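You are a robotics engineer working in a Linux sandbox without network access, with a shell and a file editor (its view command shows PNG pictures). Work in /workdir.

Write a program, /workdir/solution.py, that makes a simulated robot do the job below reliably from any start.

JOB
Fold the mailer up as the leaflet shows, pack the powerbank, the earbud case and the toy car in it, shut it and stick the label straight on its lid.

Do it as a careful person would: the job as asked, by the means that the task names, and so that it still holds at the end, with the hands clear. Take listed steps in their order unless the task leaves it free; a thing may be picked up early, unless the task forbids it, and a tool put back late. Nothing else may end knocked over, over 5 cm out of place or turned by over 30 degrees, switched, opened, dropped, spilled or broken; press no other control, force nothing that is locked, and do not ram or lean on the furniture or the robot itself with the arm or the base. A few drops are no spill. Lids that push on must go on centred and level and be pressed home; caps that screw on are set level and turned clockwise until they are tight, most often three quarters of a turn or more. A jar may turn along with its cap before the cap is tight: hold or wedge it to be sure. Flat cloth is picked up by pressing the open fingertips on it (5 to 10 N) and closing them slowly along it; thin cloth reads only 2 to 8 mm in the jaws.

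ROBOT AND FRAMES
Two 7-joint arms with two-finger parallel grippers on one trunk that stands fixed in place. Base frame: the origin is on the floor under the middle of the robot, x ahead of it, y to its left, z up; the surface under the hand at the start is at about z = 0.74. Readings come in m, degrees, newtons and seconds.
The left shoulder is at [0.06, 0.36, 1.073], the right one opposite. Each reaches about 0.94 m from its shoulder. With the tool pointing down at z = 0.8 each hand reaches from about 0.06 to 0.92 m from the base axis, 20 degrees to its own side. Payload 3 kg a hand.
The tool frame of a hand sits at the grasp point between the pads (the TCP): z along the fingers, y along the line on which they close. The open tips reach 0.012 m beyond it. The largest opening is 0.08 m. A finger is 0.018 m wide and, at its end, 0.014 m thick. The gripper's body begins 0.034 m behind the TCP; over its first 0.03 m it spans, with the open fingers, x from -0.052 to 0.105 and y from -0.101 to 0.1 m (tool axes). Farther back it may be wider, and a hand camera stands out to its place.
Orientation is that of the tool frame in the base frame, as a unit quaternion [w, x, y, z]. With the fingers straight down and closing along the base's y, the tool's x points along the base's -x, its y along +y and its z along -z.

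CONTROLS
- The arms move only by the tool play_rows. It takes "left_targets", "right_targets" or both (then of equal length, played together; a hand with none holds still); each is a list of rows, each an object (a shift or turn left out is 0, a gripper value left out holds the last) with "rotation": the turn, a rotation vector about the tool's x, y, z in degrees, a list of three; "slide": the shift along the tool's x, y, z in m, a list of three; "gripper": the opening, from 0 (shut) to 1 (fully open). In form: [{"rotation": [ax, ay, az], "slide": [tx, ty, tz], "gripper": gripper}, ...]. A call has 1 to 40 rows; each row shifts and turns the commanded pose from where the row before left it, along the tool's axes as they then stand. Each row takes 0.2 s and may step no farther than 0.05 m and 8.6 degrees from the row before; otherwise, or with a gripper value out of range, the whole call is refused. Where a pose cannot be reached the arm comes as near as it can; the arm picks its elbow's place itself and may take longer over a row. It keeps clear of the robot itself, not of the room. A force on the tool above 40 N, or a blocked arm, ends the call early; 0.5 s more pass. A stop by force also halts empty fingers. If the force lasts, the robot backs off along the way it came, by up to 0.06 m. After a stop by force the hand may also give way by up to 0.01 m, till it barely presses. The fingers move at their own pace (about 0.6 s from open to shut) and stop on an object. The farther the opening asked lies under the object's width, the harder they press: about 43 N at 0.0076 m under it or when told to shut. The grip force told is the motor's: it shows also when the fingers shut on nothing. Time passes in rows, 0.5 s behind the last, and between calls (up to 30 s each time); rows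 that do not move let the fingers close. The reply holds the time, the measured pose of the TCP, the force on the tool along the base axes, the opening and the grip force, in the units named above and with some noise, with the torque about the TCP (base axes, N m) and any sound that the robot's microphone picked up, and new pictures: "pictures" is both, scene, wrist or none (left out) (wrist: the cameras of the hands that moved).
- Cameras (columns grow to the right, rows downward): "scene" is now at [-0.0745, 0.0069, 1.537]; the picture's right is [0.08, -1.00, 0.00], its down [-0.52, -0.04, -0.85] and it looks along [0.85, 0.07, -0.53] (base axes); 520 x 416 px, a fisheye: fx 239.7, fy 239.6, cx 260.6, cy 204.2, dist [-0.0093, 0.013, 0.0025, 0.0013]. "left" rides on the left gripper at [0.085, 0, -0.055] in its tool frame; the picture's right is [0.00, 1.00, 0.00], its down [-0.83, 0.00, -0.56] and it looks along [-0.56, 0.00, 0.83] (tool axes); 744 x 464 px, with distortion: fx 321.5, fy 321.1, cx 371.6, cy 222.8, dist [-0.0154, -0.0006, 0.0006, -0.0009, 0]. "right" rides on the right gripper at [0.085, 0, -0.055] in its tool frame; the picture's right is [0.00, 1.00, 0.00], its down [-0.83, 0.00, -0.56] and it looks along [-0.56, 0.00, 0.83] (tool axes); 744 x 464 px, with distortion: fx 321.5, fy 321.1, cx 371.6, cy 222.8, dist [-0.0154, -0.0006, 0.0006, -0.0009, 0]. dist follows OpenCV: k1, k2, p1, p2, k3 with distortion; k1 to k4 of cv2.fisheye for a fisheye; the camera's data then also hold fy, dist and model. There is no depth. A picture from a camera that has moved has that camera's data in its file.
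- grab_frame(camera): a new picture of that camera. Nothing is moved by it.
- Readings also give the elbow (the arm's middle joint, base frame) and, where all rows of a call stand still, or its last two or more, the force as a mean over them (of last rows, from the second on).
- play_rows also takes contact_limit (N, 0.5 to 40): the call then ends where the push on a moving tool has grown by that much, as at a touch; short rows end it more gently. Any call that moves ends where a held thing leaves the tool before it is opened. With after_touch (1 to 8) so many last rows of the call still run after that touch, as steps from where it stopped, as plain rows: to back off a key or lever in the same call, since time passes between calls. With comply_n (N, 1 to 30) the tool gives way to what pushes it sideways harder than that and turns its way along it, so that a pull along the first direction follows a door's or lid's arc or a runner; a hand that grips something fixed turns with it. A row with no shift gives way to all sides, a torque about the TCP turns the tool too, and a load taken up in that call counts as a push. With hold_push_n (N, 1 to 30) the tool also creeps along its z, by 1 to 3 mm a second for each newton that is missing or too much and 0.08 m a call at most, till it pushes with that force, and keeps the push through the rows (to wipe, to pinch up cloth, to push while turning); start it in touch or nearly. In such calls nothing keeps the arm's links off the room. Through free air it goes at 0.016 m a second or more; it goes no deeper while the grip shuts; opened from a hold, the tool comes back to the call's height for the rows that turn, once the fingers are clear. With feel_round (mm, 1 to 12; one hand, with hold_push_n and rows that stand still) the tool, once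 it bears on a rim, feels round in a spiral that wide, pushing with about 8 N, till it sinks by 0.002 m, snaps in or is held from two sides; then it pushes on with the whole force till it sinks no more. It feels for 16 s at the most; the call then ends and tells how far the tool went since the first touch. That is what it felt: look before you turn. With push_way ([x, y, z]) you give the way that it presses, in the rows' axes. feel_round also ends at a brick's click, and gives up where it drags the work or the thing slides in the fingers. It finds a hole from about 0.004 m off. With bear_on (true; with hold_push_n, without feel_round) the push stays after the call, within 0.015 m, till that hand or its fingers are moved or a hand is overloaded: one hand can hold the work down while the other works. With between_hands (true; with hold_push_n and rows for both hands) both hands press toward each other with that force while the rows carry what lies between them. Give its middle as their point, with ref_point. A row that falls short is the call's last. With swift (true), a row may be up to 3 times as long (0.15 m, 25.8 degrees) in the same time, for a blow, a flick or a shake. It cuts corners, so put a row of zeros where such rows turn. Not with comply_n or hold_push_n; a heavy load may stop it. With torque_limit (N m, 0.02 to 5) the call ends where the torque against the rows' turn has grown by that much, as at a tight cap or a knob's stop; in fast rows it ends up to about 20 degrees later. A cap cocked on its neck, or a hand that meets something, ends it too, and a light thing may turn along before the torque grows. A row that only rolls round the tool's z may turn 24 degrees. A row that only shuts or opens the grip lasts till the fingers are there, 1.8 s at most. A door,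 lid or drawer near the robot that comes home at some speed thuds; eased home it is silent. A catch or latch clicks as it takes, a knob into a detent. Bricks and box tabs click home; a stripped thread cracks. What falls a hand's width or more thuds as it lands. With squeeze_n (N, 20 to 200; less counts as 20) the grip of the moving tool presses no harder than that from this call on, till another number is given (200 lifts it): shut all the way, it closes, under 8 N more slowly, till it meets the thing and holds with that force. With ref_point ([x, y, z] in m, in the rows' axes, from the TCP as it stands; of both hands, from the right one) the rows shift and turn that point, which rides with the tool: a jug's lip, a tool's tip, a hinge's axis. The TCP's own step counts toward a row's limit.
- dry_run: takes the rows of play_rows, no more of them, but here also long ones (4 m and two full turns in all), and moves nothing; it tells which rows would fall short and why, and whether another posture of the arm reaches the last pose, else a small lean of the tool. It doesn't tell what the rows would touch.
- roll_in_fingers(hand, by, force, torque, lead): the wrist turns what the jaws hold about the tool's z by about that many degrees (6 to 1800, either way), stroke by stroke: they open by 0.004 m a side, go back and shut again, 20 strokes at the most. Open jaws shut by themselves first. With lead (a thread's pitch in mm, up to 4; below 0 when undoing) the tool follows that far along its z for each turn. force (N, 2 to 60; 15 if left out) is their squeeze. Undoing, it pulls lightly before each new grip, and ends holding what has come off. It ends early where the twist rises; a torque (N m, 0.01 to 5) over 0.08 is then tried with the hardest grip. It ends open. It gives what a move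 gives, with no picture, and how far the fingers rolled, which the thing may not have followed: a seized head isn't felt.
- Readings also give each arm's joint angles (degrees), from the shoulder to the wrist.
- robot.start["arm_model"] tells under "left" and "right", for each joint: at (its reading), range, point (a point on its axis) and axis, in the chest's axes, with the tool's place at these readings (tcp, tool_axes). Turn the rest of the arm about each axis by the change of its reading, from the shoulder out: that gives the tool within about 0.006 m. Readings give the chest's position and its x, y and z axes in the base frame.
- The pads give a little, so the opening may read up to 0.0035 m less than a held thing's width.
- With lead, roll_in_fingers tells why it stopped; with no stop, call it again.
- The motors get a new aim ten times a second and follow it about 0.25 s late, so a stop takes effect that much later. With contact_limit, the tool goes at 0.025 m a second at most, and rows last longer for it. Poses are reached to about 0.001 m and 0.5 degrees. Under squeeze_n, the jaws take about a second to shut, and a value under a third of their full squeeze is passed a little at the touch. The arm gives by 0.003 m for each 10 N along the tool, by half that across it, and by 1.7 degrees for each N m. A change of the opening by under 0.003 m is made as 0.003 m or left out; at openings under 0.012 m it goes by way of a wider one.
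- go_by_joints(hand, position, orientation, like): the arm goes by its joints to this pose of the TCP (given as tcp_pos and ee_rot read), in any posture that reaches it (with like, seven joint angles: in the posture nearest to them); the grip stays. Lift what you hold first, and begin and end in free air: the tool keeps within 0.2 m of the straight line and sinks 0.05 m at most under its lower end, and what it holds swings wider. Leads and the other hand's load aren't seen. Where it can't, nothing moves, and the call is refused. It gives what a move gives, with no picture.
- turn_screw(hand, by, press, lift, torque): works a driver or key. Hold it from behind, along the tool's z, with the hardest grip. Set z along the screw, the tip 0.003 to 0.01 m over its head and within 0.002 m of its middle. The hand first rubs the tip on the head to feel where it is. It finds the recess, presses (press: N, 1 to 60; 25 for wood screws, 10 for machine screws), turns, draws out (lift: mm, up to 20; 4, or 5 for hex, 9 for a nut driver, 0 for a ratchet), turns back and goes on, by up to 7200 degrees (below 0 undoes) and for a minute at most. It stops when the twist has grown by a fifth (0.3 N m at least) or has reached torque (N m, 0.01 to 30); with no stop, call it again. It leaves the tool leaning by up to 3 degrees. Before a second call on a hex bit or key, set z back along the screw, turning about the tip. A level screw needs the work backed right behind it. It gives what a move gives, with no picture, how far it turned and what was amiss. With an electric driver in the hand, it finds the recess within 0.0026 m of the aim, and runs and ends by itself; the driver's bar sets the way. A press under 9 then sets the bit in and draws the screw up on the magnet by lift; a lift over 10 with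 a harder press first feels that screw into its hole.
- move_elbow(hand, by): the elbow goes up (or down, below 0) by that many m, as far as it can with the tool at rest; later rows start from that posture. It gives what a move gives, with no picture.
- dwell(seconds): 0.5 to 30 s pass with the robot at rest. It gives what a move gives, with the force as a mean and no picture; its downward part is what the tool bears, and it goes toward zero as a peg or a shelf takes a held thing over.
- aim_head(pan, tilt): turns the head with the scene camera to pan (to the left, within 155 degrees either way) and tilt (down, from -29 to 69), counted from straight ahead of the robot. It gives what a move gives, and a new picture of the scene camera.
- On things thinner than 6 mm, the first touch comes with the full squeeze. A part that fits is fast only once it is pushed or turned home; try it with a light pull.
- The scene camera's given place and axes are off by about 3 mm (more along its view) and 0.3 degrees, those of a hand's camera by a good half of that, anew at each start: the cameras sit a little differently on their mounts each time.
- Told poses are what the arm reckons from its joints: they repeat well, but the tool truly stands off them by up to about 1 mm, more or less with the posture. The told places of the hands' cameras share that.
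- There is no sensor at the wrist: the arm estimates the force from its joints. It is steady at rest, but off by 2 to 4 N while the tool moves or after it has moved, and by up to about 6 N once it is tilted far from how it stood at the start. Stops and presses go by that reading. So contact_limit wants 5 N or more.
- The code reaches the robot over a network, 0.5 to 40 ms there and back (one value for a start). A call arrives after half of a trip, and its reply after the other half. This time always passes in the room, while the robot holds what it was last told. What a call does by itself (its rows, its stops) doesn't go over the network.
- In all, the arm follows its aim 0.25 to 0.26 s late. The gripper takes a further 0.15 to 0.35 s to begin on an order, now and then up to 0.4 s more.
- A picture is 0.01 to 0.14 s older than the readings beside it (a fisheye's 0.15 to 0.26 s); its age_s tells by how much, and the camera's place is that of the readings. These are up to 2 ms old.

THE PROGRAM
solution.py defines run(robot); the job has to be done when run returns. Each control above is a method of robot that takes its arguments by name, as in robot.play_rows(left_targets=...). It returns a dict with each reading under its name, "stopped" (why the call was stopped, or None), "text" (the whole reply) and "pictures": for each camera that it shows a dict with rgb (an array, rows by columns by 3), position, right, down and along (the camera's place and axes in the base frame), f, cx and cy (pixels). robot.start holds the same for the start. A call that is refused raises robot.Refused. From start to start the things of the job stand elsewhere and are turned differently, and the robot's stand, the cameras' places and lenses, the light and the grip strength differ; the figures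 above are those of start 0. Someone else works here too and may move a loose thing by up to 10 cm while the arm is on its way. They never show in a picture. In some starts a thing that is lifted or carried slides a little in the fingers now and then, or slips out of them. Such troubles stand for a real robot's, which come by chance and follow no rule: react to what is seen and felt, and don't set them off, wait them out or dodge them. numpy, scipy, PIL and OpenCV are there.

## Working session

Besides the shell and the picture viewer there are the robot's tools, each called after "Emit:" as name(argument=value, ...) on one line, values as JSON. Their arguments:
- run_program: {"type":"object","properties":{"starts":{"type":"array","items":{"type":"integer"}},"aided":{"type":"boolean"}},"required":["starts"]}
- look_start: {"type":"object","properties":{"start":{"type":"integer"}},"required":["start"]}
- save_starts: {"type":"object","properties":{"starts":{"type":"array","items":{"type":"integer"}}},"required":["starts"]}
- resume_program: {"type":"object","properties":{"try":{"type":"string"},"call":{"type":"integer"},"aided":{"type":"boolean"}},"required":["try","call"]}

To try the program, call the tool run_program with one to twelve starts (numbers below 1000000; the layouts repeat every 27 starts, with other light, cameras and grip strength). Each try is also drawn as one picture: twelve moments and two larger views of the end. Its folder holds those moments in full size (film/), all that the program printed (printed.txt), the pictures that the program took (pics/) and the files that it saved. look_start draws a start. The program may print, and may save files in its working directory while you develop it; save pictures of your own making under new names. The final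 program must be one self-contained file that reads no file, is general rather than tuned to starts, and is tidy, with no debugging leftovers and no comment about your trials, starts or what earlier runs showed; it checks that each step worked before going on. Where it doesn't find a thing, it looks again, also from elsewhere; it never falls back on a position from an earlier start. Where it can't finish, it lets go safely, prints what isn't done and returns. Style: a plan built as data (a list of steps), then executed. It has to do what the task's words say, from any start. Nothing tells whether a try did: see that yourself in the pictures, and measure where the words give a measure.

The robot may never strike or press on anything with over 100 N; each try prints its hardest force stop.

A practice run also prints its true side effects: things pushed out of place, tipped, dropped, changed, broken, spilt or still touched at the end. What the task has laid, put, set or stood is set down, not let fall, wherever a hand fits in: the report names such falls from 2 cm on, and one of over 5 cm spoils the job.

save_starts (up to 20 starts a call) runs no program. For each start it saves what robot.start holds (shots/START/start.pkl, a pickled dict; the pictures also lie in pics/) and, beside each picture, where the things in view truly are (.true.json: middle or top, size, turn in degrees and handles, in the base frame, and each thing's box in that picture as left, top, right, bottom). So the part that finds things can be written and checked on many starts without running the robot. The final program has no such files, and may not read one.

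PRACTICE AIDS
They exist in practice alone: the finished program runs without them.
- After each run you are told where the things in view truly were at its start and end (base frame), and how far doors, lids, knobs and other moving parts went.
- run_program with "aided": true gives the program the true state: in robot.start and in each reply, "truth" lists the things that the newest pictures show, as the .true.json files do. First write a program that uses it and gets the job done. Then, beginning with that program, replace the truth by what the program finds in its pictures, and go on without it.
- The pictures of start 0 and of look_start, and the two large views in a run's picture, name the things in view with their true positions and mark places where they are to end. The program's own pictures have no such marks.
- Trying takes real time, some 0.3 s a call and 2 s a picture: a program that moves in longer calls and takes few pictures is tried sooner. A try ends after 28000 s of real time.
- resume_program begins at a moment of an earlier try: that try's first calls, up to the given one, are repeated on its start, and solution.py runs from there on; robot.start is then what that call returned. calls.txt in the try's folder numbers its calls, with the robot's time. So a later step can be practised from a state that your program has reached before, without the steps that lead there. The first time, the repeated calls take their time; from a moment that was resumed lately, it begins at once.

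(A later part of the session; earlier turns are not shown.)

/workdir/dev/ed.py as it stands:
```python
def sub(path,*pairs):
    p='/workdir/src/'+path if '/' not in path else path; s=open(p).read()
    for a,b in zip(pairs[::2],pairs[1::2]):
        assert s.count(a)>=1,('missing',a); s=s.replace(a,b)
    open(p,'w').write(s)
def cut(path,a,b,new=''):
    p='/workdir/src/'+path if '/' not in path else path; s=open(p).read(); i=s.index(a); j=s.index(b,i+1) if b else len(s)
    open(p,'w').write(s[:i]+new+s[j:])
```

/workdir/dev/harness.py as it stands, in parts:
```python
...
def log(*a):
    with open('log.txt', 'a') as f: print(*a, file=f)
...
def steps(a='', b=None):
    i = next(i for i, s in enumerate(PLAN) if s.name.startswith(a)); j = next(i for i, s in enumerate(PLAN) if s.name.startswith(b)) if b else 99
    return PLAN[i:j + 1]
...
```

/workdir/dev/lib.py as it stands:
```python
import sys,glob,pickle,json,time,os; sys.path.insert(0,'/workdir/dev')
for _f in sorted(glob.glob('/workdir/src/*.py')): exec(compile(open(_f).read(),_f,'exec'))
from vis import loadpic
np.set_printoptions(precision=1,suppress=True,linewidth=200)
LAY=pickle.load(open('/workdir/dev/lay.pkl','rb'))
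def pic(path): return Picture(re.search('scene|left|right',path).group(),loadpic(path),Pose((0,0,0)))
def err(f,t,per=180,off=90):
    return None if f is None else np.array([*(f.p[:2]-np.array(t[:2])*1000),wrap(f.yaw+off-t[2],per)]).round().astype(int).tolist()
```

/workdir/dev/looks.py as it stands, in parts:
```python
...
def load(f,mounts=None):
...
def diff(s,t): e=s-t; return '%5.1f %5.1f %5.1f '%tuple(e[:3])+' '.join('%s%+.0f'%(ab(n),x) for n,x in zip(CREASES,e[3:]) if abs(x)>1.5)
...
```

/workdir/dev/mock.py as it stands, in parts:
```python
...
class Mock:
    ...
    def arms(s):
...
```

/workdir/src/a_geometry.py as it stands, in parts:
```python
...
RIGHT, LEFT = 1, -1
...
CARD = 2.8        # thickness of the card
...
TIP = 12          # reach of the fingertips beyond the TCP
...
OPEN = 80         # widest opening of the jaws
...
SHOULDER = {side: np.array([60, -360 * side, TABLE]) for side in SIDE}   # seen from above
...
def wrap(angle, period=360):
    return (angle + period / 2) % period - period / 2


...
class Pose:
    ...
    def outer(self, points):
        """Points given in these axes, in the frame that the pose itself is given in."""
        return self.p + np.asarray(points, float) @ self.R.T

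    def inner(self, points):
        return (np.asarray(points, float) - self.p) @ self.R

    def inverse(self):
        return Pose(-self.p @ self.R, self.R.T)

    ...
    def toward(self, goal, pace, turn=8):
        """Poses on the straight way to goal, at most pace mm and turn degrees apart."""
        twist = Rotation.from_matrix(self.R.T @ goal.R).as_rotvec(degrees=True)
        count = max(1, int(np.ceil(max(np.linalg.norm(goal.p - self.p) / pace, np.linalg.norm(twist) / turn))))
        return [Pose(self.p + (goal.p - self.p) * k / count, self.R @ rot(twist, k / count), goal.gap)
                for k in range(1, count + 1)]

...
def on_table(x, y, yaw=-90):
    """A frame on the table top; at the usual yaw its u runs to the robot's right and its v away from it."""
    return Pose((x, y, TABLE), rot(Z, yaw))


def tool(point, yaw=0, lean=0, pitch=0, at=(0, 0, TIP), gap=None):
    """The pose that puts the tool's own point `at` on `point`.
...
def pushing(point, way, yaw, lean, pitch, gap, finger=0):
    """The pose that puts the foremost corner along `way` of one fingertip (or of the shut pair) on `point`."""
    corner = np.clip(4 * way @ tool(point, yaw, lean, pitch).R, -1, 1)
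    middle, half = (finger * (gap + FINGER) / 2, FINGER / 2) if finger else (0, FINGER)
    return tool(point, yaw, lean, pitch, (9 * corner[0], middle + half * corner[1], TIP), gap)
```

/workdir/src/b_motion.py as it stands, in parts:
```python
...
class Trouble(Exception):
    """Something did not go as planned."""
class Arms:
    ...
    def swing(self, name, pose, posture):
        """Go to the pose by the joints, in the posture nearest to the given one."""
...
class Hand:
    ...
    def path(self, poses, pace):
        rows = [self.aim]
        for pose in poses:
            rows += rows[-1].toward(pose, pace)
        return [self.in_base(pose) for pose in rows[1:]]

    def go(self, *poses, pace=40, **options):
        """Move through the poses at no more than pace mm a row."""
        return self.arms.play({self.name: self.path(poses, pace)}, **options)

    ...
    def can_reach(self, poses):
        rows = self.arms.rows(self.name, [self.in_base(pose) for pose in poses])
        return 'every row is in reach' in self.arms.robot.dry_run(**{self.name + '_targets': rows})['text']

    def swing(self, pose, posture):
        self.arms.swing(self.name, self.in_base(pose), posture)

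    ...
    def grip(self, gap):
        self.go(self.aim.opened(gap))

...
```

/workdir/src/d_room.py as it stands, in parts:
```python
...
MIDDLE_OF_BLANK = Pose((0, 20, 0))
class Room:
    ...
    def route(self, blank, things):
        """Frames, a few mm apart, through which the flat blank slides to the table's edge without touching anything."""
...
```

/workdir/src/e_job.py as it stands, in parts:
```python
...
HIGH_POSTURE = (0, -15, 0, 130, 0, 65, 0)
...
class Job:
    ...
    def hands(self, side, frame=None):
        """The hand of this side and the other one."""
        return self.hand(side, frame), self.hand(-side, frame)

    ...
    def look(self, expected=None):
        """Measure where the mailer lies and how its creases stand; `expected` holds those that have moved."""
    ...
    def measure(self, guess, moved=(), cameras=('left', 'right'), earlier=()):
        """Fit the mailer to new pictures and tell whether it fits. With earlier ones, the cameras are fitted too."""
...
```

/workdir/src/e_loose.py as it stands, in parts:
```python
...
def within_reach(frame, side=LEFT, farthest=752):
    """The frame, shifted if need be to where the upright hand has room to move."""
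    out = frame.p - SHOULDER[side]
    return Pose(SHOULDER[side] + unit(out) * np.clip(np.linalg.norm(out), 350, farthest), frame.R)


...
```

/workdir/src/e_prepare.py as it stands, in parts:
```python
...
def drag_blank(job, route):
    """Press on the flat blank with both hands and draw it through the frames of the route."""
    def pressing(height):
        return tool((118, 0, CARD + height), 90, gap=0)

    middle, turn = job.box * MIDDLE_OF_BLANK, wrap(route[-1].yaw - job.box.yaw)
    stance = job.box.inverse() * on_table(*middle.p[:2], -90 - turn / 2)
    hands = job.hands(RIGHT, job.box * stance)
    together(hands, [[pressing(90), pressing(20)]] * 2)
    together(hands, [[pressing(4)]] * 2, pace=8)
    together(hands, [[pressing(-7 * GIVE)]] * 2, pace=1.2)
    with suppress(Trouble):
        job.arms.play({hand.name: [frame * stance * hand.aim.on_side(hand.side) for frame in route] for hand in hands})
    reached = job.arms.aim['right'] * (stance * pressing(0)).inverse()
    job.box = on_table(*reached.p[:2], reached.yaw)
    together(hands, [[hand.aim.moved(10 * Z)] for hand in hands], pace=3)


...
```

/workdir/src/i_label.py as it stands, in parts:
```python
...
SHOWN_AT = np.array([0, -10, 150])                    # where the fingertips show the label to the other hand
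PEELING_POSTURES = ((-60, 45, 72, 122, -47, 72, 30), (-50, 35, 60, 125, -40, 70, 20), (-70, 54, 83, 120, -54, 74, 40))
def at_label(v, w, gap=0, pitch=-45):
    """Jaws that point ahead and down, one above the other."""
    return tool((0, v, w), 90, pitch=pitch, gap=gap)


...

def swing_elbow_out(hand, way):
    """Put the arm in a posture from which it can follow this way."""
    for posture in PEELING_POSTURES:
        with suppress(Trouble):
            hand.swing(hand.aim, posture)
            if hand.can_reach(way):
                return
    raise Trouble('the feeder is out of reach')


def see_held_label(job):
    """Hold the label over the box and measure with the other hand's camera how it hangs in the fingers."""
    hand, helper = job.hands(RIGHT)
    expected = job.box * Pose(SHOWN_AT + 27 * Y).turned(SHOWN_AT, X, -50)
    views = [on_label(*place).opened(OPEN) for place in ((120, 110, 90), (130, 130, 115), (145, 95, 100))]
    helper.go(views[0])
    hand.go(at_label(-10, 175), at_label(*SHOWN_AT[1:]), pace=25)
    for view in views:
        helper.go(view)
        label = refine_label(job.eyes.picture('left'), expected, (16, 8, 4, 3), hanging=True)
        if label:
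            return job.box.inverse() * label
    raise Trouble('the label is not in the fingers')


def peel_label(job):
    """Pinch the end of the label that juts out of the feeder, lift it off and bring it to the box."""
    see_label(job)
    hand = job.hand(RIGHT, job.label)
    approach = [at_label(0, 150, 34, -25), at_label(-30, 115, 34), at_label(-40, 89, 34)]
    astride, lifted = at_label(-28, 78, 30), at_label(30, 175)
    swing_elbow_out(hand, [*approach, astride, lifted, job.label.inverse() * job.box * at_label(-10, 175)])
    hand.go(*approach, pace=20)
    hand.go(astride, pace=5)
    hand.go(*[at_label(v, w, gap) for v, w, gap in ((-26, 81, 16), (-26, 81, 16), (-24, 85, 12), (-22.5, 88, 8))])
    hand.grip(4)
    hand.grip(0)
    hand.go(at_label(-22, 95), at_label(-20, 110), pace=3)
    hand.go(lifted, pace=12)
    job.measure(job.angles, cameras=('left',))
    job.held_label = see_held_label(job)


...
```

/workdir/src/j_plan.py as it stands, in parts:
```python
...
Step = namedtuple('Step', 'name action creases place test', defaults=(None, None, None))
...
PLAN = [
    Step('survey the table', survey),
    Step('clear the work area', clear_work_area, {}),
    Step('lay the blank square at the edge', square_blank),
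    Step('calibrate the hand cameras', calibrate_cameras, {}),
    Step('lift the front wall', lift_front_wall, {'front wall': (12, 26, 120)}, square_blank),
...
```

```bash
cd /workdir && cat > dev/x.py <<'EOF'

def trial(job):
    for x, y, yaw in product((400, 500, 650, 790, 860), (-190, -340, -490), (-132, -90, -48)):
        job.label = on_table(x, y, yaw); job.box = on_table(520, 210 if y > -250 and x < 700 else 20)
        try:
            hand = job.hand(RIGHT, within_reach(on_table(x, y), RIGHT, 680)); hand.swing(tool((0, 30, 260)), HIGH_POSTURE)
            hand.go(tool((0, 30, 260), gap=OPEN), tool((0, 30, 170), pitch=10))
            hand = job.hand(RIGHT, job.label); n = job.arms.robot.n
            approach = [at_label(0, 150, 34, -25), at_label(-30, 115, 34), at_label(-40, 89, 34)]
            astride, lifted = at_label(-28, 78, 30), at_label(30, 175)
            swing_elbow_out(hand, [*approach, astride, lifted, job.label.inverse() * job.box * at_label(-10, 175)])
            log('CASE', x, y, yaw, 'ok', job.arms.robot.n - n)
        except Trouble as e: log('CASE', x, y, yaw, 'FAIL', e)
PLAN[1:] = [Step('trial', trial)]
EOF
./build vision=1 truth=0 extra=dev/x.py; python3 -c "
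import pickle;L=pickle.load(open('/workdir/dev/lay.pkl','rb'));print([k for k,l in L.items() if l['edge']>.45])"
```

```text
[19]
```

Emit:
run_program(starts=[19], aided=true)

```text
start 19: the program ran to its end; ended at 305 s after 203 calls; force stops 0; side effects: none; picture: runs/075_start19/film.png
truly, at the start (base frame, m): mailer middle [0.572, -0.004, 0.741], turned -86.0 degrees; powerbank middle [0.679, 0.257, 0.75], turned 172.0 degrees; mailer inside top [0.576, -0.003, 0.743], turned -86.0 degrees; earbud case middle [0.557, 0.29, 0.751], turned 6.0 degrees; toy car middle [0.818, 0.319, 0.752], turned -8.0 degrees; label middle [0.737, -0.409, 0.815], turned -51.0 degrees; mailer right front ear middle [0.491, -0.136, 0.741], turned to -0.0 degrees (shut 90.0, open 0.0); mailer right outer wall middle [0.581, -0.138, 0.741], turned to -0.0 degrees (shut 90.0, open 0.0); mailer right wall top middle [0.583, -0.173, 0.741], turned to 0.0 degrees (shut 90.0, open 0.0); mailer right inner wall middle [0.586, -0.207, 0.741], turned to 0.0 degrees (shut 90.0, open 0.0); mailer front wall middle [0.482, -0.01, 0.741], turned to -0.0 degrees (shut 90.0, open 0.0); mailer left inner wall middle [0.558, 0.2, 0.741], turned to 0.0 degrees (shut 90.0, open 0.0); mailer left wall top middle [0.56, 0.166, 0.741], turned to 0.0 degrees (shut 90.0, open 0.0); mailer right back ear middle [0.669, -0.123, 0.741], turned to 0.0 degrees (shut 90.0, open 0.0); mailer left outer wall middle [0.562, 0.131, 0.741], turned to -0.0 degrees (shut 90.0, open 0.0); mailer left back ear middle [0.652, 0.128, 0.741], turned to 0.0 degrees (shut 90.0, open 0.0)
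truly, at the end (base frame, m): mailer middle [0.572, -0.004, 0.741], turned -86.0 degrees; powerbank middle [0.679, 0.257, 0.75], turned 172.0 degrees; mailer inside top [0.576, -0.003, 0.743], turned -86.0 degrees; earbud case middle [0.557, 0.29, 0.751], turned 6.0 degrees; toy car middle [0.818, 0.319, 0.752], turned -8.0 degrees; label middle [0.737, -0.409, 0.815], turned -51.0 degrees; label feeder middle [0.768, -0.384, 0.777], turned -51.0 degrees; mailer right inner wall middle [0.586, -0.207, 0.741], turned to 0.0 degrees (shut 90.0, open 0.0); mailer right wall top middle [0.583, -0.173, 0.741], turned to 0.0 degrees (shut 90.0, open 0.0); mailer right back ear middle [0.669, -0.123, 0.741], turned to 0.0 degrees (shut 90.0, open 0.0); mailer right lid wing middle [0.759, -0.106, 0.741], turned to 0.0 degrees (shut 90.0, open 0.0); mailer right outer wall middle [0.581, -0.138, 0.741], turned to -0.0 degrees (shut 90.0, open 0.0)
truly, parts that move: mailer right front ear turns from 90 (shut) to 0 (open) degrees: -0 at the start, -0 to -0 on the way, -0 at the end; mailer right outer wall turns from 90 (shut) to 0 (open) degrees: -0 at the start, -0 to -0 on the way, -0 at the end; mailer right wall top turns from 90 (shut) to 0 (open) degrees: 0 at the start, 0 to 0 on the way, 0 at the end; mailer right inner wall turns from 90 (shut) to 0 (open) degrees: 0 at the start, 0 to 0 on the way, 0 at the end; mailer front wall turns from 90 (shut) to 0 (open) degrees: -0 at the start, -0 to -0 on the way, -0 at the end; mailer left inner wall turns from 90 (shut) to 0 (open) degrees: 0 at the start, 0 to 0 on the way, 0 at the end; mailer left wall top turns from 90 (shut) to 0 (open) degrees: 0 at the start, 0 to 0 on the way, 0 at the end; mailer right back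 ear turns from 90 (shut) to 0 (open) degrees: 0 at the start, 0 to 0 on the way, 0 at the end
```

```bash
cd /workdir && grep CASE runs/075*/log.txt | cut -c6-60 | paste - - - | column -t -s$'\t'; grep -v CASE runs/075*/log.txt | cut -c1-260 | head -20
```

```text
== survey the table call 0 t0
    edge 460.0 [550.  18.] [538.  42.] [538.  18.] [572.  -4.] -84
== trial call 3 t4
  ! 15 dry_run ['right hand would fall short: row 2, 3, 4, 5, 6 (row 2: joint 3, 4 at its end (1 is at the shoulder); short by 0.035 m and 14.0 degrees; another posture of the arm reaches the last pose)']
  ! 17 dry_run ['right hand would fall short: row 2, 3, 4, 5, 6 (row 2: joint 3, 4 at its end (1 is at the shoulder); short by 0.035 m and 14.0 degrees; another posture of the arm reaches the last pose)']
  ! 19 dry_run ['right hand would fall short: row 2, 3, 4, 5, 6 (row 2: joint 3, 4 at its end (1 is at the shoulder); short by 0.035 m and 14.0 degrees; another posture of the arm reaches the last pose)']
  ! 27 dry_run ["right hand would fall short: row 1, 2, 3, 4 (row 1: the arm would meet the robot's body; short by 0.008 m and 15.0 degrees; another posture of the arm reaches the last pose)"]
  ! 29 dry_run ['right hand would fall short: row 2, 3, 4, 5 (row 2: joint 4, 5 at its end (1 is at the shoulder); short by 0.007 m and 3.0 degrees; another posture of the arm reaches the last pose)']
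  ! 31 dry_run ["right hand would fall short: row 1, 2, 3, 4 (row 1: the arm would meet the robot's body; short by 0.008 m and 15.0 degrees; another posture of the arm reaches the last pose)"]
  ! 35 dry_run ["right hand would fall short: row 1, 2, 3, 4, 5, 6 (row 1: the arm would meet the robot's body; short by 0.006 m and 16.0 degrees; another posture of the arm reaches the last pose)"]
  ! 37 dry_run ['right hand would fall short: row 2, 3, 4, 5, 6 (row 2: joint 4, 7 at its end (1 is at the shoulder); short by 0.028 m and 11.0 degrees; another posture of the arm reaches the last pose)']
  ! 39 dry_run ["right hand would fall short: row 1, 2, 3, 4, 5, 6 (row 1: the arm would meet the robot's body; short by 0.006 m and 16.0 degrees; another posture of the arm reaches the last pose)"]
  ! 47 dry_run ['right hand would fall short: row 2, 3, 4 (row 2: joint 4, 7 at its end (1 is at the shoulder); short by 0.011 m and 4.0 degrees; another posture of the arm reaches the last pose)']
  ! 49 dry_run ['right hand would fall short: row 2, 3, 4 (row 2: joint 4, 7 at its end (1 is at the shoulder); short by 0.011 m and 4.0 degrees; another posture of the arm reaches the last pose)']
  ! 51 dry_run ["right hand would fall short: row 1, 2, 3, 4, 5 (row 1: the arm would meet the robot's body; short by 0.011 m and 24.0 degrees; another posture of the arm reaches the last pose)"]
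  ! 55 dry_run ['right hand would fall short: row 6 (row 6: joint 4, 6 at its end (1 is at the shoulder); short by 0.353 m and 30.0 degrees; another posture of the arm reaches the last pose)']
  ! 57 dry_run ['right hand would fall short: row 6 (row 6: joint 4, 6 at its end (1 is at the shoulder); short by 0.353 m and 30.0 degrees; another posture of the arm reaches the last pose)']
  ! 59 dry_run ["right hand would fall short: row 2, 6 (row 2: the arm would meet the robot's body; short by 0.042 m and 16.0 degrees; another posture of the arm reaches the last pose)"]
ENDbash: column: command not found
```

```bash
cd /workdir && grep CASE runs/075*/log.txt | cut -c6-26 | paste - - - ; python3 -c "
import pickle;L=pickle.load(open('/workdir/dev/lay.pkl','rb'));print(sorted((l['label'],round(float(l['edge']),2)) for k,l in L.items())[:9]); print(sorted(round(l['feeder'][0],2) for l in L.values()))"; cat dev/kk.py | head -60
```

```text
400 -190 -132 ok 2	400 -190 -90 ok 2	400 -190 -48 FAIL the
400 -340 -132 ok 2	400 -340 -90 FAIL the	400 -340 -48 FAIL the
400 -490 -132 ok 2	400 -490 -90 FAIL the	400 -490 -48 FAIL the
500 -190 -132 ok 2	500 -190 -90 ok 2	500 -190 -48 ok 2
500 -340 -132 ok 2	500 -340 -90 ok 2	500 -340 -48 ok 2
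500 -490 -132 ok 2	500 -490 -90 ok 2	500 -490 -48 ok 2
650 -190 -132 ok 2	650 -190 -90 ok 2	650 -190 -48 ok 2
650 -340 -132 ok 2	650 -340 -90 ok 2	650 -340 -48 ok 2
650 -490 -132 ok 2	650 -490 -90 ok 2	650 -490 -48 ok 2
790 -190 -132 ok 2	790 -190 -90 ok 2	790 -190 -48 ok 2
790 -340 -132 ok 2	790 -340 -90 ok 2	790 -340 -48 ok 2
790 -490 -132 ok 2	790 -490 -90 ok 2	790 -490 -48 ok 2
860 -190 -132 ok 2	860 -190 -90 ok 2	860 -190 -48 ok 2
860 -340 -132 ok 2	860 -340 -90 ok 2	860 -340 -48 ok 2
860 -490 -132 ok 2	860 -490 -90 ok 2	860 -490 -48 ok 2
[((0.428, -0.459, -127.0), 0.27), ((0.468, -0.353, -94.0), 0.32), ((0.523, -0.315, -99.0), 0.32), ((0.537, -0.22, -111.0), 0.27), ((0.56, -0.4, -96.0), 0.27), ((0.57, -0.261, -58.0), 0.32), ((0.571, -0.41, -90.0), 0.32), ((0.573, -0.382, -81.0), 0.27), ((0.581, -0.261, -106.0), 0.36)]
"""kinematic evaluation with the min-norm controller"""
from lib import *
import arm, mock
M=arm.M
KK={h:[(np.array([[0,-a[2],a[1]],[a[2],0,-a[0]],[-a[1],a[0],0]])) for a in M[h]['axis']/np.linalg.norm(M[h]['axis'],axis=1,keepdims=True)] for h in M}
KK={h:(np.array(k),np.array(k)@np.array(k)) for h,k in KK.items()}
def fk(h,q):
    m=M[h]; d=np.radians(q-m['at']); S=np.eye(3)+np.sin(d)[:,None,None]*KK[h][0]+(1-np.cos(d))[:,None,None]*KK[h][1]
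    T=np.zeros((7,4,4)); T[:,:3,:3]=S; T[:,:3,3]=m['point']-(S@m['point'][...,None])[...,0]; T[:,3,3]=1; T[0,2,3]+=1.0728
    for i in range(1,7): T[i]=T[i-1]@T[i]
    R=T[:,:3,:3]; return R[6]@m['tcp']+T[6,:3,3],R[6]@m['tool_axes'].T,(R@m['point'][...,None])[...,0]+T[:,:3,3],(R@m['axis'][...,None])[...,0]
def step(h,q,T,n=6):
    for i in range(n):
        a,S,P,A=fk(h,q); e=np.r_[T.p/1000-a,cv2.Rodrigues(T.R@S.T)[0].ravel()]
        if abs(e).max()<1e-3: break
        r=a-P; J=np.vstack([(A[:,[1,2,0]]*r[:,[2,0,1]]-A[:,[2,0,1]]*r[:,[1,2,0]]).T,A.T]); dq=J.T@np.linalg.solve(J@J.T+1e-6*np.eye(6),e)
        q=q+np.degrees(dq)/max(1,abs(dq).max()/.12)
    return q
def nearest(h,T,like):
    like=np.array(like,float); q=step(h,like,T,80)
    for i in range(25): q=step(h,q+np.clip(.5*(like-q),-8,8),T,20)
    return q
class Fake:
    class Refused(Exception): pass
    def __init__(s):
        s.P={'left':on_table(500,360)*tool((0,0,300),gap=80),'right':on_table(500,-360)*tool((0,0,300),gap=80)}; s.rec=[]
        s.Q={h:nearest(h,s.P[h],arm.HOME[h]) for h in s.P}; s.start=s.reply(); s.where=''
    def reply(s):
        r={'stopped':None,'text':'click every row is in reach'}
        for h,p in s.P.items(): r.update({h+'_tcp_pos':(p.p+1.5*Z*(len(s.rec)>0))/1000,h+'_ee_rot':mock.wq(p.R),h+'_width':.0055,h+'_joint angles':s.Q[h],h+'_ft_force':[0,0,0]})
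        return r
    def tag(s):
        f=sys._getframe(); t=''
        while f:
            if '/src/' in f.f_code.co_filename and f.f_code.co_name not in('perform','run','<lambda>','attempt'): t=f'{f.f_code.co_name[:8]}:{f.f_lineno}'
            f=f.f_back
        return t
    def go_by_joints(s,hand,position,orientation,like):
        w,x,y,z=orientation; s.P[hand]=Pose(np.array(position)*1000,Rotation.from_quat([x,y,z,w]).as_matrix(),s.P[hand].gap); s.Q[hand]=nearest(hand,s.P[hand],like)
        s.rec.append((dict(s.P),dict(s.Q),s.tag())); return s.reply()
    def play_rows(s,left_targets=None,right_targets=None,**k):
        T={h:t for h,t in (('left',left_targets),('right',right_targets)) if t}; tag=s.tag()
        for i in range(len(next(iter(T.values())))):
            for h,t in T.items():
                assert np.linalg.norm(t[i]['slide'])<=.05 and np.linalg.norm(t[i]['rotation'])<=8.6
                s.P[h]=s.P[h]*Pose(np.array(t[i]['slide'])*1000,rot(t[i]['rotation'],1),t[i].get('gripper',s.P[h].gap/80)*80); s.Q[h]=step(h,s.Q[h],s.P[h])
            s.rec.append((dict(s.P),dict(s.Q),tag))
        return s.reply()
    def dry_run(s,**k): return s.reply()
    def dwell(s,**k): return s.reply()
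def swivel(h,q):
    a,S,P,A=fk(h,q); ax=P[4]-P[1]; ax/=np.linalg.norm(ax); e=P[3]-P[1]; up=Z-ax*ax[2]
    return np.degrees(np.arctan2(e@np.cross(ax,up),e@up))*(1 if h=='right' else -1)   # + = outward
def judge(rec):
    out={}
    for h in ('left','right'):
        Q=np.array([r[1][h] for r in rec]); mg=np.minimum(Q-arm.RANGE[:,0],arm.RANGE[:,1]-Q); mg[:,3]=Q[:,3]-20; i,j=np.unravel_index(mg.argmin(),mg.shape); k=Q[:,3].argmax()
        sw=[swivel(h,q) for q in Q[::4]]
        out[h[0]]=dict(lim=round(mg[i,j]),j=j+1,at=rec[i][2],j4=round(Q[k,3]),at4=rec[k][2],sw=(round(min(sw)),round(max(sw))),end=Q[-1].round().astype(int).tolist())
    out['gap']=min((round(g*1000),n,r[2]) for r in rec[::3] for g,n in [arm.gap(arm.spheres('left',r[1]['left']),arm.spheres('right',r[1]['right']))])Traceback (most recent call last):
  File "<string>", line 2, in <module>
    import pickle;L=pickle.load(open('/workdir/dev/lay.pkl','rb'));print(sorted((l['label'],round(float(l['edge']),2)) for k,l in L.items())[:9]); print(sorted(round(l['feeder'][0],2) for l in L.values()))
                                                                                                                                                         ~~~~~~^^^^^^^^^^^^^^^^^^^^^^^^^^^^^^^^^^^^^^^^^^^^^
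  File "<string>", line 2, in <genexpr>
    import pickle;L=pickle.load(open('/workdir/dev/lay.pkl','rb'));print(sorted((l['label'],round(float(l['edge']),2)) for k,l in L.items())[:9]); print(sorted(round(l['feeder'][0],2) for l in L.values()))
                                                                                                                                                                      ~~~~~~~~~~~^^^
TypeError: 'NoneType' object is not subscriptable
```

```bash
cd /workdir && cat > dev/x.py <<'EOF'

def trial(job):
    for x, y, yaw in product((410, 435, 460), (-260, -360, -460), (-110, -90, -70, -50)):
        job.label = on_table(x, y, yaw); job.box = on_table(520, 160 if y > -300 else 20); res = ''
        for pitch in (-45, -35):
            try:
                hand = job.hand(RIGHT, within_reach(on_table(x, y), RIGHT, 680)); hand.swing(tool((0, 30, 260)), HIGH_POSTURE)
                hand.go(tool((0, 30, 260), gap=OPEN), tool((0, 30, 170), pitch=10))
                hand = job.hand(RIGHT, job.label); n = job.arms.robot.n
                approach = [at_label(0, 150, 34, -25), at_label(-30, 115, 34, pitch), at_label(-40, 89, 34, pitch)]
                astride, lifted = at_label(-28, 78, 30, pitch), at_label(30, 175, 0, pitch)
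                swing_elbow_out(hand, [*approach, astride, lifted, job.label.inverse() * job.box * at_label(-10, 175)])
                res += ' ok%d' % (job.arms.robot.n - n); break
            except Trouble as e: res += ' no'
        log('CASE', x, y, yaw, res)
PLAN[1:] = [Step('trial', trial)]
EOF
./build vision=1 truth=0 extra=dev/x.py
```

```text
(no output)
```

Emit:
run_program(starts=[19], aided=true)

```text
start 19: the program ran to its end; ended at 464 s after 285 calls; force stops 0; side effects: none; picture: runs/076_start19/film.png
truly, at the start (base frame, m): mailer middle [0.572, -0.004, 0.741], turned -86.0 degrees; powerbank middle [0.679, 0.257, 0.75], turned 172.0 degrees; mailer inside top [0.576, -0.003, 0.743], turned -86.0 degrees; earbud case middle [0.557, 0.29, 0.751], turned 6.0 degrees; toy car middle [0.818, 0.319, 0.752], turned -8.0 degrees; label middle [0.737, -0.409, 0.815], turned -51.0 degrees; mailer right front ear middle [0.491, -0.136, 0.741], turned to -0.0 degrees (shut 90.0, open 0.0); mailer right outer wall middle [0.581, -0.138, 0.741], turned to -0.0 degrees (shut 90.0, open 0.0); mailer right wall top middle [0.583, -0.173, 0.741], turned to 0.0 degrees (shut 90.0, open 0.0); mailer right inner wall middle [0.586, -0.207, 0.741], turned to 0.0 degrees (shut 90.0, open 0.0); mailer front wall middle [0.482, -0.01, 0.741], turned to -0.0 degrees (shut 90.0, open 0.0); mailer left inner wall middle [0.558, 0.2, 0.741], turned to 0.0 degrees (shut 90.0, open 0.0); mailer left wall top middle [0.56, 0.166, 0.741], turned to 0.0 degrees (shut 90.0, open 0.0); mailer right back ear middle [0.669, -0.123, 0.741], turned to 0.0 degrees (shut 90.0, open 0.0); mailer left outer wall middle [0.562, 0.131, 0.741],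 turned to -0.0 degrees (shut 90.0, open 0.0); mailer left back ear middle [0.652, 0.128, 0.741], turned to 0.0 degrees (shut 90.0, open 0.0)
truly, at the end (base frame, m): mailer middle [0.572, -0.004, 0.741], turned -86.0 degrees; powerbank middle [0.679, 0.257, 0.75], turned 172.0 degrees; mailer inside top [0.576, -0.003, 0.743], turned -86.0 degrees; earbud case middle [0.557, 0.29, 0.751], turned 6.0 degrees; toy car middle [0.818, 0.319, 0.752], turned -8.0 degrees; label middle [0.737, -0.409, 0.815], turned -51.0 degrees; label feeder middle [0.768, -0.384, 0.777], turned -51.0 degrees; mailer right inner wall middle [0.586, -0.207, 0.741], turned to 0.0 degrees (shut 90.0, open 0.0); mailer right wall top middle [0.583, -0.173, 0.741], turned to 0.0 degrees (shut 90.0, open 0.0); mailer right front ear middle [0.491, -0.136, 0.741], turned to -0.0 degrees (shut 90.0, open 0.0); mailer right outer wall middle [0.581, -0.138, 0.741], turned to -0.0 degrees (shut 90.0, open 0.0); mailer right back ear middle [0.669, -0.123, 0.741], turned to 0.0 degrees (shut 90.0, open 0.0)
truly, parts that move: mailer right front ear turns from 90 (shut) to 0 (open) degrees: -0 at the start, -0 to -0 on the way, -0 at the end; mailer right outer wall turns from 90 (shut) to 0 (open) degrees: -0 at the start, -0 to -0 on the way, -0 at the end; mailer right wall top turns from 90 (shut) to 0 (open) degrees: 0 at the start, 0 to 0 on the way, 0 at the end; mailer right inner wall turns from 90 (shut) to 0 (open) degrees: 0 at the start, 0 to 0 on the way, 0 at the end; mailer front wall turns from 90 (shut) to 0 (open) degrees: -0 at the start, -0 to -0 on the way, -0 at the end; mailer left inner wall turns from 90 (shut) to 0 (open) degrees: 0 at the start, 0 to 0 on the way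, 0 at the end; mailer left wall top turns from 90 (shut) to 0 (open) degrees: 0 at the start, 0 to 0 on the way, 0 at the end; mailer right back ear turns from 90 (shut) to 0 (open) degrees: 0 at the start, 0 to 0 on the way, 0 at the end
```

```bash
cd /workdir && grep CASE runs/076*/log.txt | cut -c6-30 | paste - - - -
```

```text
410 -260 -110  ok2	410 -260 -90  ok2	410 -260 -70  no ok2	410 -260 -50  no no
410 -360 -110  ok4	410 -360 -90  no no	410 -360 -70  no no	410 -360 -50  no no
410 -460 -110  no ok2	410 -460 -90  no ok2	410 -460 -70  no ok2	410 -460 -50  no ok2
435 -260 -110  ok2	435 -260 -90  ok2	435 -260 -70  ok2	435 -260 -50  no no
435 -360 -110  ok2	435 -360 -90  ok4	435 -360 -70  no ok4	435 -360 -50  no no
435 -460 -110  ok2	435 -460 -90  ok2	435 -460 -70  no ok2	435 -460 -50  ok6
460 -260 -110  ok2	460 -260 -90  ok2	460 -260 -70  ok2	460 -260 -50  ok2
460 -360 -110  ok2	460 -360 -90  ok2	460 -360 -70  ok2	460 -360 -50  ok2
460 -460 -110  ok2	460 -460 -90  ok2	460 -460 -70  ok2	460 -460 -50  ok2
```

```bash
cd /workdir && cat > dev/t.py <<'EOF'
from lib import *
def reach(x,y,yaw):
    box=on_table(x,y,yaw); m=box*MIDDLE_OF_BLANK; off=wrap(-90-yaw); turn=off/np.ceil(abs(off)/70+1e-6)
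    st=on_table(*m.p[:2],-90-turn/2); r=[np.linalg.norm(st.outer((118*s,0,0))-SHOULDER[s]) for s in (1,-1)]
    return int(max(r)),int(min(r))
for k,l in sorted(LAY.items(),key=lambda kl:kl[1]['edge']):
    b=l['blank']; e=1000*l['edge']
    print(k,int(e),'blank',int(b[0]*1000),'rel',int(b[0]*1000-e),int(b[1]*1000),int(b[2]),reach(b[0]*1000,b[1]*1000,b[2]),'lab',int(l['label'][0]*1000),int(l['label'][1]*1000),'things',max(int(np.hypot(l[t][0]*1000-60,l[t][1]*1000-360)) for t in('bank','case','car')),min(int(l[t][1]*1000) for t in('bank','case','car')))
EOF
python3 dev/t.py
```

```text
13 261 blank 369 rel 108 -90 -94 (471, 358) lab 612 -365 things 528 144
22 265 blank 574 rel 309 -141 -164 (690, 490) lab 428 -459 things 712 80
15 267 blank 479 rel 212 -49 -102 (539, 466) lab 573 -382 things 463 277
26 269 blank 612 rel 343 125 -34 (735, 520) lab 537 -220 things 542 275
6 271 blank 398 rel 127 25 -104 (433, 432) lab 597 -200 things 575 256
8 273 blank 499 rel 226 -23 45 (551, 449) lab 560 -400 things 595 292
4 309 blank 497 rel 188 -129 -80 (578, 481) lab 669 -444 things 619 126
1 315 blank 504 rel 189 20 -100 (525, 522) lab 468 -353 things 647 308
24 315 blank 599 rel 284 -5 129 (630, 530) lab 523 -315 things 563 232
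21 321 blank 516 rel 195 -44 -103 (569, 501) lab 696 -432 things 676 167
25 321 blank 426 rel 105 36 -91 (474, 438) lab 570 -261 things 488 284
16 323 blank 605 rel 282 38 176 (635, 565) lab 571 -410 things 686 271
10 359 blank 504 rel 145 121 -104 (574, 494) lab 698 -248 things 680 274
11 361 blank 513 rel 152 -135 -108 (623, 464) lab 711 -378 things 717 86
12 361 blank 566 rel 205 110 -120 (602, 572) lab 720 -298 things 684 388
0 363 blank 527 rel 164 54 -97 (562, 529) lab 581 -261 things 711 349
5 365 blank 626 rel 261 -144 2 (640, 624) lab 717 -372 things 644 149
23 365 blank 577 rel 212 -32 -118 (632, 545) lab 735 -345 things 571 164
3 367 blank 621 rel 254 -31 -46 (662, 594) lab 624 -397 things 568 230
17 367 blank 547 rel 180 103 -93 (610, 528) lab 685 -296 things 715 373
18 369 blank 597 rel 228 -30 87 (618, 540) lab 731 -358 things 693 191
9 407 blank 609 rel 202 38 22 (673, 525) lab 793 -343 things 726 246
14 407 blank 555 rel 148 -126 -93 (636, 524) lab 721 -424 things 736 181
20 411 blank 537 rel 126 37 -107 (555, 551) lab 638 -330 things 632 305
7 415 blank 670 rel 255 -81 112 (729, 564) lab 680 -468 things 660 78
2 417 blank 576 rel 159 -48 -89 (608, 571) lab 713 -383 things 790 239
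19 459 blank 572 rel 113 -4 -86 (587, 581) lab 737 -409 things 759 257
```

```bash
cd /workdir && python3 - <<'EOF'
import sys; sys.path.insert(0,'dev')
from ed import *
sub('i_label.py','''    """Jaws that point ahead and down, one above the other."""
    return tool((0, v, w), 90, pitch=pitch, gap=gap)
''','''    """Jaws that point ahead and down, one above the other, with the tip of the lower one at this place."""
    return tool((0, v, w), 90, pitch=pitch, at=(0, gap / 2, TIP), gap=gap)
''')
cut('i_label.py','def swing_elbow_out','def see_held_label','''def way_to_label(pitch):
    return [at_label(-15, 143, 34, -25), at_label(-42, 103, 34, pitch), at_label(-52, 77, 34, pitch)]


def swing_elbow_out(hand, goal):
    """Put the arm in a posture from which it can peel the label and go on to the goal. Gives the pitch for it."""
    for pitch, posture in product((-45, -38, -31), PEELING_POSTURES):
        with suppress(Trouble):
            hand.swing(hand.aim, posture)
            if hand.can_reach([*way_to_label(pitch), at_label(-28, 78, 0, pitch), at_label(30, 175, 0, pitch), goal]):
                return pitch
    raise Trouble('the feeder is out of reach')


''')
cut('i_label.py',"    approach = [at_label(0, 150","    job.measure(job.angles, cameras","""    pitch = swing_elbow_out(hand, job.label.inverse() * job.box * at_label(-10, 175))
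    at = partial(at_label, pitch=pitch)
    hand.go(*way_to_label(pitch), pace=20)
    hand.go(at(-38.6, 67.4, 30), pace=5)
    hand.go(at(-31.7, 75.3, 16), at(-31.7, 75.3, 16), at(-28.2, 80.8, 12), at(-25.3, 85.2, 8))
    hand.grip(4)
    hand.grip(0)
    hand.go(at(-22, 95), at(-20, 110), pace=3)
    hand.go(at(30, 175), pace=12)
""")
cut('e_prepare.py',"    def pressing(height):","    hands = job.hands(RIGHT, job.box * stance)","""    def pressing(height):
        return pushing(np.array([118, 0, CARD + height]), -Z, 90, 0, pitch, 0)

    middle, turn = job.box * MIDDLE_OF_BLANK, wrap(route[-1].yaw - job.box.yaw)
    pitch = ramp(max(np.linalg.norm(middle.p - shoulder) for shoulder in SHOULDER.values()), 730, 850, 0, -25)
    stance = job.box.inverse() * on_table(*middle.p[:2], -90 - turn / 2)
""")
EOF
cat > dev/x.py <<'EOF'

_ramp = ramp
def trial(job):
    global ramp
    ramp = lambda x, a, b, c, d: -25 if a == 730 else _ramp(x, a, b, c, d)
    for goal in (on_table(640, -40, -30), on_table(700, -70, 20), on_table(760, -100, 60)):
        m0, m1 = job.box * MIDDLE_OF_BLANK, goal * MIDDLE_OF_BLANK
        drag_blank(job, [f * MIDDLE_OF_BLANK.inverse() for f in m0.toward(m1, 3, 1.5)]); job.look()
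    ramp = _ramp
_product = product
def product(*a): return _product((-31,), a[1]) if a[-1] is PEELING_POSTURES else _product(*a)
def held(job): log('held', job.held_label.inner(SHOWN_AT), Rotation.from_matrix(job.held_label.R).as_euler('xyz', degrees=True))
PLAN[2:] = [Step('trial', trial), PLAN[2], steps('peel')[0], Step('held', held)]
EOF
./build vision=1 truth=0 extra=dev/x.py
```

```text
(no output)
```

Emit:
run_program(starts=[19,2005], aided=true)

```text
start 19: the program ran to its end; ended at 220 s after 118 calls; force stops 0; side effects: post label is still touched; picture: runs/077_start19/film.png
truly, at the start (base frame, m): mailer middle [0.572, -0.004, 0.741], turned -86.0 degrees; powerbank middle [0.679, 0.257, 0.75], turned 172.0 degrees; mailer inside top [0.576, -0.003, 0.743], turned -86.0 degrees; earbud case middle [0.557, 0.29, 0.751], turned 6.0 degrees; toy car middle [0.818, 0.319, 0.752], turned -8.0 degrees; label middle [0.737, -0.409, 0.815], turned -51.0 degrees; mailer right front ear middle [0.491, -0.136, 0.741], turned to -0.0 degrees (shut 90.0, open 0.0); mailer right outer wall middle [0.581, -0.138, 0.741], turned to -0.0 degrees (shut 90.0, open 0.0); mailer right wall top middle [0.583, -0.173, 0.741], turned to 0.0 degrees (shut 90.0, open 0.0); mailer right inner wall middle [0.586, -0.207, 0.741], turned to 0.0 degrees (shut 90.0, open 0.0); mailer front wall middle [0.482, -0.01, 0.741], turned to -0.0 degrees (shut 90.0, open 0.0); mailer left inner wall middle [0.558, 0.2, 0.741], turned to 0.0 degrees (shut 90.0, open 0.0); mailer left wall top middle [0.56, 0.166, 0.741], turned to 0.0 degrees (shut 90.0, open 0.0); mailer right back ear middle [0.669, -0.123, 0.741], turned to 0.0 degrees (shut 90.0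, open 0.0); mailer left outer wall middle [0.562, 0.131, 0.741], turned to -0.0 degrees (shut 90.0, open 0.0); mailer left back ear middle [0.652, 0.128, 0.741], turned to 0.0 degrees (shut 90.0, open 0.0)
truly, at the end (base frame, m): mailer middle [0.551, 0.018, 0.742], turned -88.0 degrees; powerbank middle [0.715, 0.343, 0.75], turned 180.0 degrees; mailer inside top [0.555, 0.018, 0.743], turned -88.0 degrees; earbud case middle [0.608, 0.403, 0.751], turned 0.0 degrees; toy car middle [0.818, 0.319, 0.752], turned -8.0 degrees; label middle [0.556, 0.02, 0.87], turned -88.0 degrees; mailer left back ear middle [0.636, 0.147, 0.742], turned to 0.0 degrees (shut 90.0, open 0.0); mailer front wall middle [0.461, 0.015, 0.742], turned to 0.0 degrees (shut 90.0, open 0.0); mailer left lid wing middle [0.727, 0.139, 0.742], turned to 0.1 degrees (shut 90.0, open 0.0); mailer back wall middle [0.642, 0.021, 0.742], turned to -0.0 degrees (shut 90.0, open 0.0); mailer left outer wall middle [0.547, 0.153, 0.742], turned to -0.0 degrees (shut 90.0, open 0.0); mailer left wall top middle [0.545, 0.188, 0.742], turned to 0.0 degrees (shut 90.0, open 0.0); mailer right outer wall middle [0.556, -0.117, 0.742], turned to -0.0 degrees (shut 90.0, open 0.0); mailer left front ear middle [0.458, 0.141, 0.742], turned to 0.0 degrees (shut 90.0, open 0.0); mailer right front ear middle [0.466, -0.111, 0.742], turned to 0.0 degrees (shut 90.0, open 0.0); mailer left inner wall middle [0.544, 0.222, 0.742], turned to -0.0 degrees (shut 90.0, open 0.0)
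truly, parts that move: mailer right front ear turns from 90 (shut) to 0 (open) degrees: -0 at the start, -0 to -0 on the way, 0 at the end; mailer right outer wall turns from 90 (shut) to 0 (open) degrees: -0 at the start, -0 to -0 on the way, -0 at the end; mailer right wall top turns from 90 (shut) to 0 (open) degrees: 0 at the start, 0 to 0 on the way, 0 at the end; mailer right inner wall turns from 90 (shut) to 0 (open) degrees: 0 at the start, 0 to 0 on the way, -0 at the end; mailer front wall turns from 90 (shut) to 0 (open) degrees: -0 at the start, -0 to -0 on the way, 0 at the end; mailer left inner wall turns from 90 (shut) to 0 (open) degrees: 0 at the start, 0 to 0 on the way, -0 at the end; mailer left wall top turns from 90 (shut) to 0 (open) degrees: 0 at the start, 0 to 0 on the way, 0 at the end; mailer right back ear turns from 90 (shut) to 0 (open) degrees: 0 at the start, 0 to 0 on the way, 0 at the end

start 2005: the program ran to its end; ended at 259 s after 136 calls; force stops 0; side effects: post label is still touched; picture: runs/077_start2005/film.png
truly, at the start (base frame, m): mailer middle [0.67, -0.081, 0.741], turned 112.0 degrees; powerbank middle [0.511, 0.078, 0.75], turned -90.0 degrees; mailer inside top [0.666, -0.083, 0.743], turned 112.0 degrees; earbud case middle [0.702, 0.206, 0.751], turned 154.0 degrees; toy car middle [0.67, 0.305, 0.752], turned -178.0 degrees; label middle [0.68, -0.468, 0.815], turned -95.0 degrees; mailer left back ear middle [0.635, -0.232, 0.741], turned to 0.0 degrees (shut 90.0, open 0.0); mailer left lid wing middle [0.547, -0.256, 0.741], turned to 0.0 degrees (shut 90.0, open 0.0); mailer left outer wall middle [0.721, -0.206, 0.741], turned to -0.0 degrees (shut 90.0, open 0.0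); mailer left wall top middle [0.734, -0.239, 0.741], turned to 0.0 degrees (shut 90.0, open 0.0); mailer back wall middle [0.586, -0.115, 0.741], turned to -0.0 degrees (shut 90.0, open 0.0); mailer lid middle [0.504, -0.149, 0.741], turned to -0.0 degrees (shut 90.0, open 0.0); mailer left inner wall middle [0.747, -0.27, 0.741], turned to 0.0 degrees (shut 90.0, open 0.0); mailer right inner wall middle [0.593, 0.108, 0.741], turned to 0.0 degrees (shut 90.0, open 0.0); mailer tuck flap middle [0.425, -0.181, 0.741], turned to -0.0 degrees (shut 90.0, open 0.0); mailer right wall top middle [0.606, 0.076, 0.741], turned to 0.0 degrees (shut 90.0, open 0.0)
truly, at the end (base frame, m): mailer middle [0.5, 0.014, 0.742], turned -87.0 degrees; powerbank middle [0.598, 0.382, 0.75], turned -4.0 degrees; mailer inside top [0.504, 0.014, 0.743], turned -87.0 degrees; earbud case middle [0.796, 0.316, 0.751], turned 180.0 degrees; toy car middle [0.692, 0.347, 0.752], turned 179.0 degrees; label middle [0.509, 0.016, 0.869], turned -86.0 degrees; mailer left back ear middle [0.582, 0.144, 0.742], turned to 0.0 degrees (shut 90.0, open 0.0); mailer front wall middle [0.41, 0.009, 0.742], turned to 0.0 degrees (shut 90.0, open 0.0); mailer left lid wing middle [0.674, 0.138, 0.742], turned to 0.1 degrees (shut 90.0, open 0.0); mailer back wall middle [0.59, 0.018, 0.742], turned to -0.0 degrees (shut 90.0, open 0.0); mailer left outer wall middle [0.493, 0.149, 0.741], turned to -0.0 degrees (shut 90.0, open 0.0); mailer left wall top middle [0.491, 0.183, 0.742], turned to 0.0 degrees (shut 90.0, open 0.0); mailer right outer wall middle [0.507, -0.121, 0.741], turned to -0.0 degrees (shut 90.0, open 0.0); mailer left front ear middle [0.404, 0.135, 0.742], turned to 0.0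 degrees (shut 90.0, open 0.0); mailer left inner wall middle [0.489, 0.218, 0.742], turned to 0.0 degrees (shut 90.0, open 0.0); mailer right front ear middle [0.417, -0.117, 0.742], turned to 0.0 degrees (shut 90.0, open 0.0)
truly, parts that move: mailer left back ear turns from 90 (shut) to 0 (open) degrees: 0 at the start, 0 to 0.1 on the way, 0 at the end; mailer left lid wing turns from 90 (shut) to 0 (open) degrees: 0 at the start, 0 to 0.1 on the way, 0.1 at the end; mailer left outer wall turns from 90 (shut) to 0 (open) degrees: -0 at the start, -0 to -0 on the way, -0 at the end; mailer left wall top turns from 90 (shut) to 0 (open) degrees: 0 at the start, 0 to 0 on the way, 0 at the end; mailer back wall turns from 90 (shut) to 0 (open) degrees: -0 at the start, -0 to -0 on the way, -0 at the end; mailer lid turns from 90 (shut) to 0 (open) degrees: -0 at the start, -0 to -0 on the way, 0 at the end; mailer left inner wall turns from 90 (shut) to 0 (open) degrees: 0 at the start, 0 to 0 on the way, 0 at the end; mailer right inner wall turns from 90 (shut) to 0 (open) degrees: 0 at the start, 0 to 0 on the way, -0 at the end
```

```bash
cd /workdir && ./logs 60 170 | grep -v "   err"
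```

```text
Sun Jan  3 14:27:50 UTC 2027
#### 077_start19
== survey the table call 0 t0
    edge 460.0 [550.  18.] [538.  42.] [538.  18.] [572.  -4.] -84
== clear the work area call 3 t3
    seen (571.8 -2.0 -86.2)  q0.69
== trial call 34 t47
    seen (630.0 -38.8 -37.0)  q0.59
    seen (688.6 -70.4 8.6)  q0.53
    seen (747.8 -105.0 47.1)  q0.60
== lay the blank square at the edge call 63 t111
    seen (591.9 -27.6 -10.5)  q0.57
    seen (576.5 -17.2 -39.9)  q0.66
    seen (558.4 7.7 -78.3)  q0.82
    seen (551.2 16.6 -88.3)  q0.77
== peel the label off call 102 t191
    seen (551.4 20.5 -88.1)  q0.97
== held call 118 t220
held [  0.9 -26.2   0. ] [-48.5   0.3   0.2]
END
#### 077_start2005
== survey the table call 0 t0
    edge 412.0 [502.  18.] [490.  42.] [520.  18.] [668. -76.] 112
== clear the work area call 3 t4
  ! 39 play_rows ['stopped in row 12 (left hand): the held thing left the tool; the commanded pose is now the measured one']
    seen (670.3 -78.1 111.9)  q0.95
== trial call 48 t68
    seen (649.5 -60.1 -10.1)  q0.86
    seen (689.9 -70.7 12.3)  q0.92
    seen (754.6 -102.2 51.3)  q0.92
== lay the blank square at the edge call 79 t141
    seen (548.8 -22.3 15.9)  q0.90
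    seen (530.0 -17.6 -24.2)  q0.86
    seen (502.3 13.3 -77.1)  q0.94
    seen (498.6 17.8 -87.3)  q0.93
== peel the label off call 120 t230
    seen (500.7 17.7 -87.1)  q0.97
== held call 136 t258
held [ -3.2 -30.2   0. ] [-47.9   1.8   1.7]
END
```

```bash
cd /workdir && cat > dev/t.py <<'EOF'
from lib import *
for d in sorted(glob.glob('/workdir/runs/0[4-9]*')):
    if not os.path.exists(d+'/trace.pkl'): continue
    try: T=pickle.load(open(d+'/trace.pkl','rb'))
    except Exception: continue
    for i,(n,step,r) in enumerate(T):
        if r.get('stopped') and 'left the tool' in r['stopped'] and step[:4] in('pack','clea','tria'):
            j=i-1
            while T[j-1][2]['left_grip_force']>10 and T[j-1][2]['left_width']>.015: j-=1
            P=np.array([t[2]['left_tcp_pos'] for t in T[j:i+1]])*1000
            k=sum(1 for a,b in zip(T[:j+1],T[1:j+1]) if b[1][:4] in('pack','clea','tria') and a[2]['left_grip_force']<10<b[2]['left_grip_force'] and b[2]['left_width']>.015)
            print(d[14:],step[:16],'pick#',k,'t0 %.0f'%T[j][2]['clock'],'dt %.1f'%(r['clock']-T[j][2]['clock']),'path %.0f'%np.linalg.norm(np.diff(P,axis=0),axis=1).sum(),'direct',(P[-1]-P[0]).round(),'w %.0f'%(T[j][2]['left_width']*1000))
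EOF
python3 dev/t.py
```

```text
051_start4 clear the work a pick# 3 t0 49 dt 3.3 path 177 direct [ 75. 117.  39.] w 27
056_start22 clear the work a pick# 2 t0 31 dt 4.1 path 261 direct [ 81. 207.  38.] w 27
069_start1018 pack the toy car pick# 5 t0 567 dt 2.1 path 82 direct [ 0.  0. 82.] w 28
069_start1019 pack the earbud  pick# 5 t0 570 dt 2.2 path 79 direct [-0.  0. 79.] w 43
069_start1022 pack the toy car pick# 5 t0 601 dt 4.4 path 290 direct [-186.  -41.  101.] w 28
072_start13 trial pick# 4 t0 136 dt 3.5 path 228 direct [191.  -3.  37.] w 36
074_start2019 pack the powerba pick# 4 t0 553 dt 4.2 path 281 direct [-182.   -7.  100.] w 36
074_start2022 pack the earbud  pick# 5 t0 670 dt 2.3 path 92 direct [-0.  0. 92.] w 44
074_start2024 clear the work a pick# 3 t0 91 dt 3.4 path 175 direct [ 31. 134.  39.] w 44
077_start2005 clear the work a pick# 3 t0 53 dt 4.8 path 371 direct [ 87. 321.  38.] w 36
```

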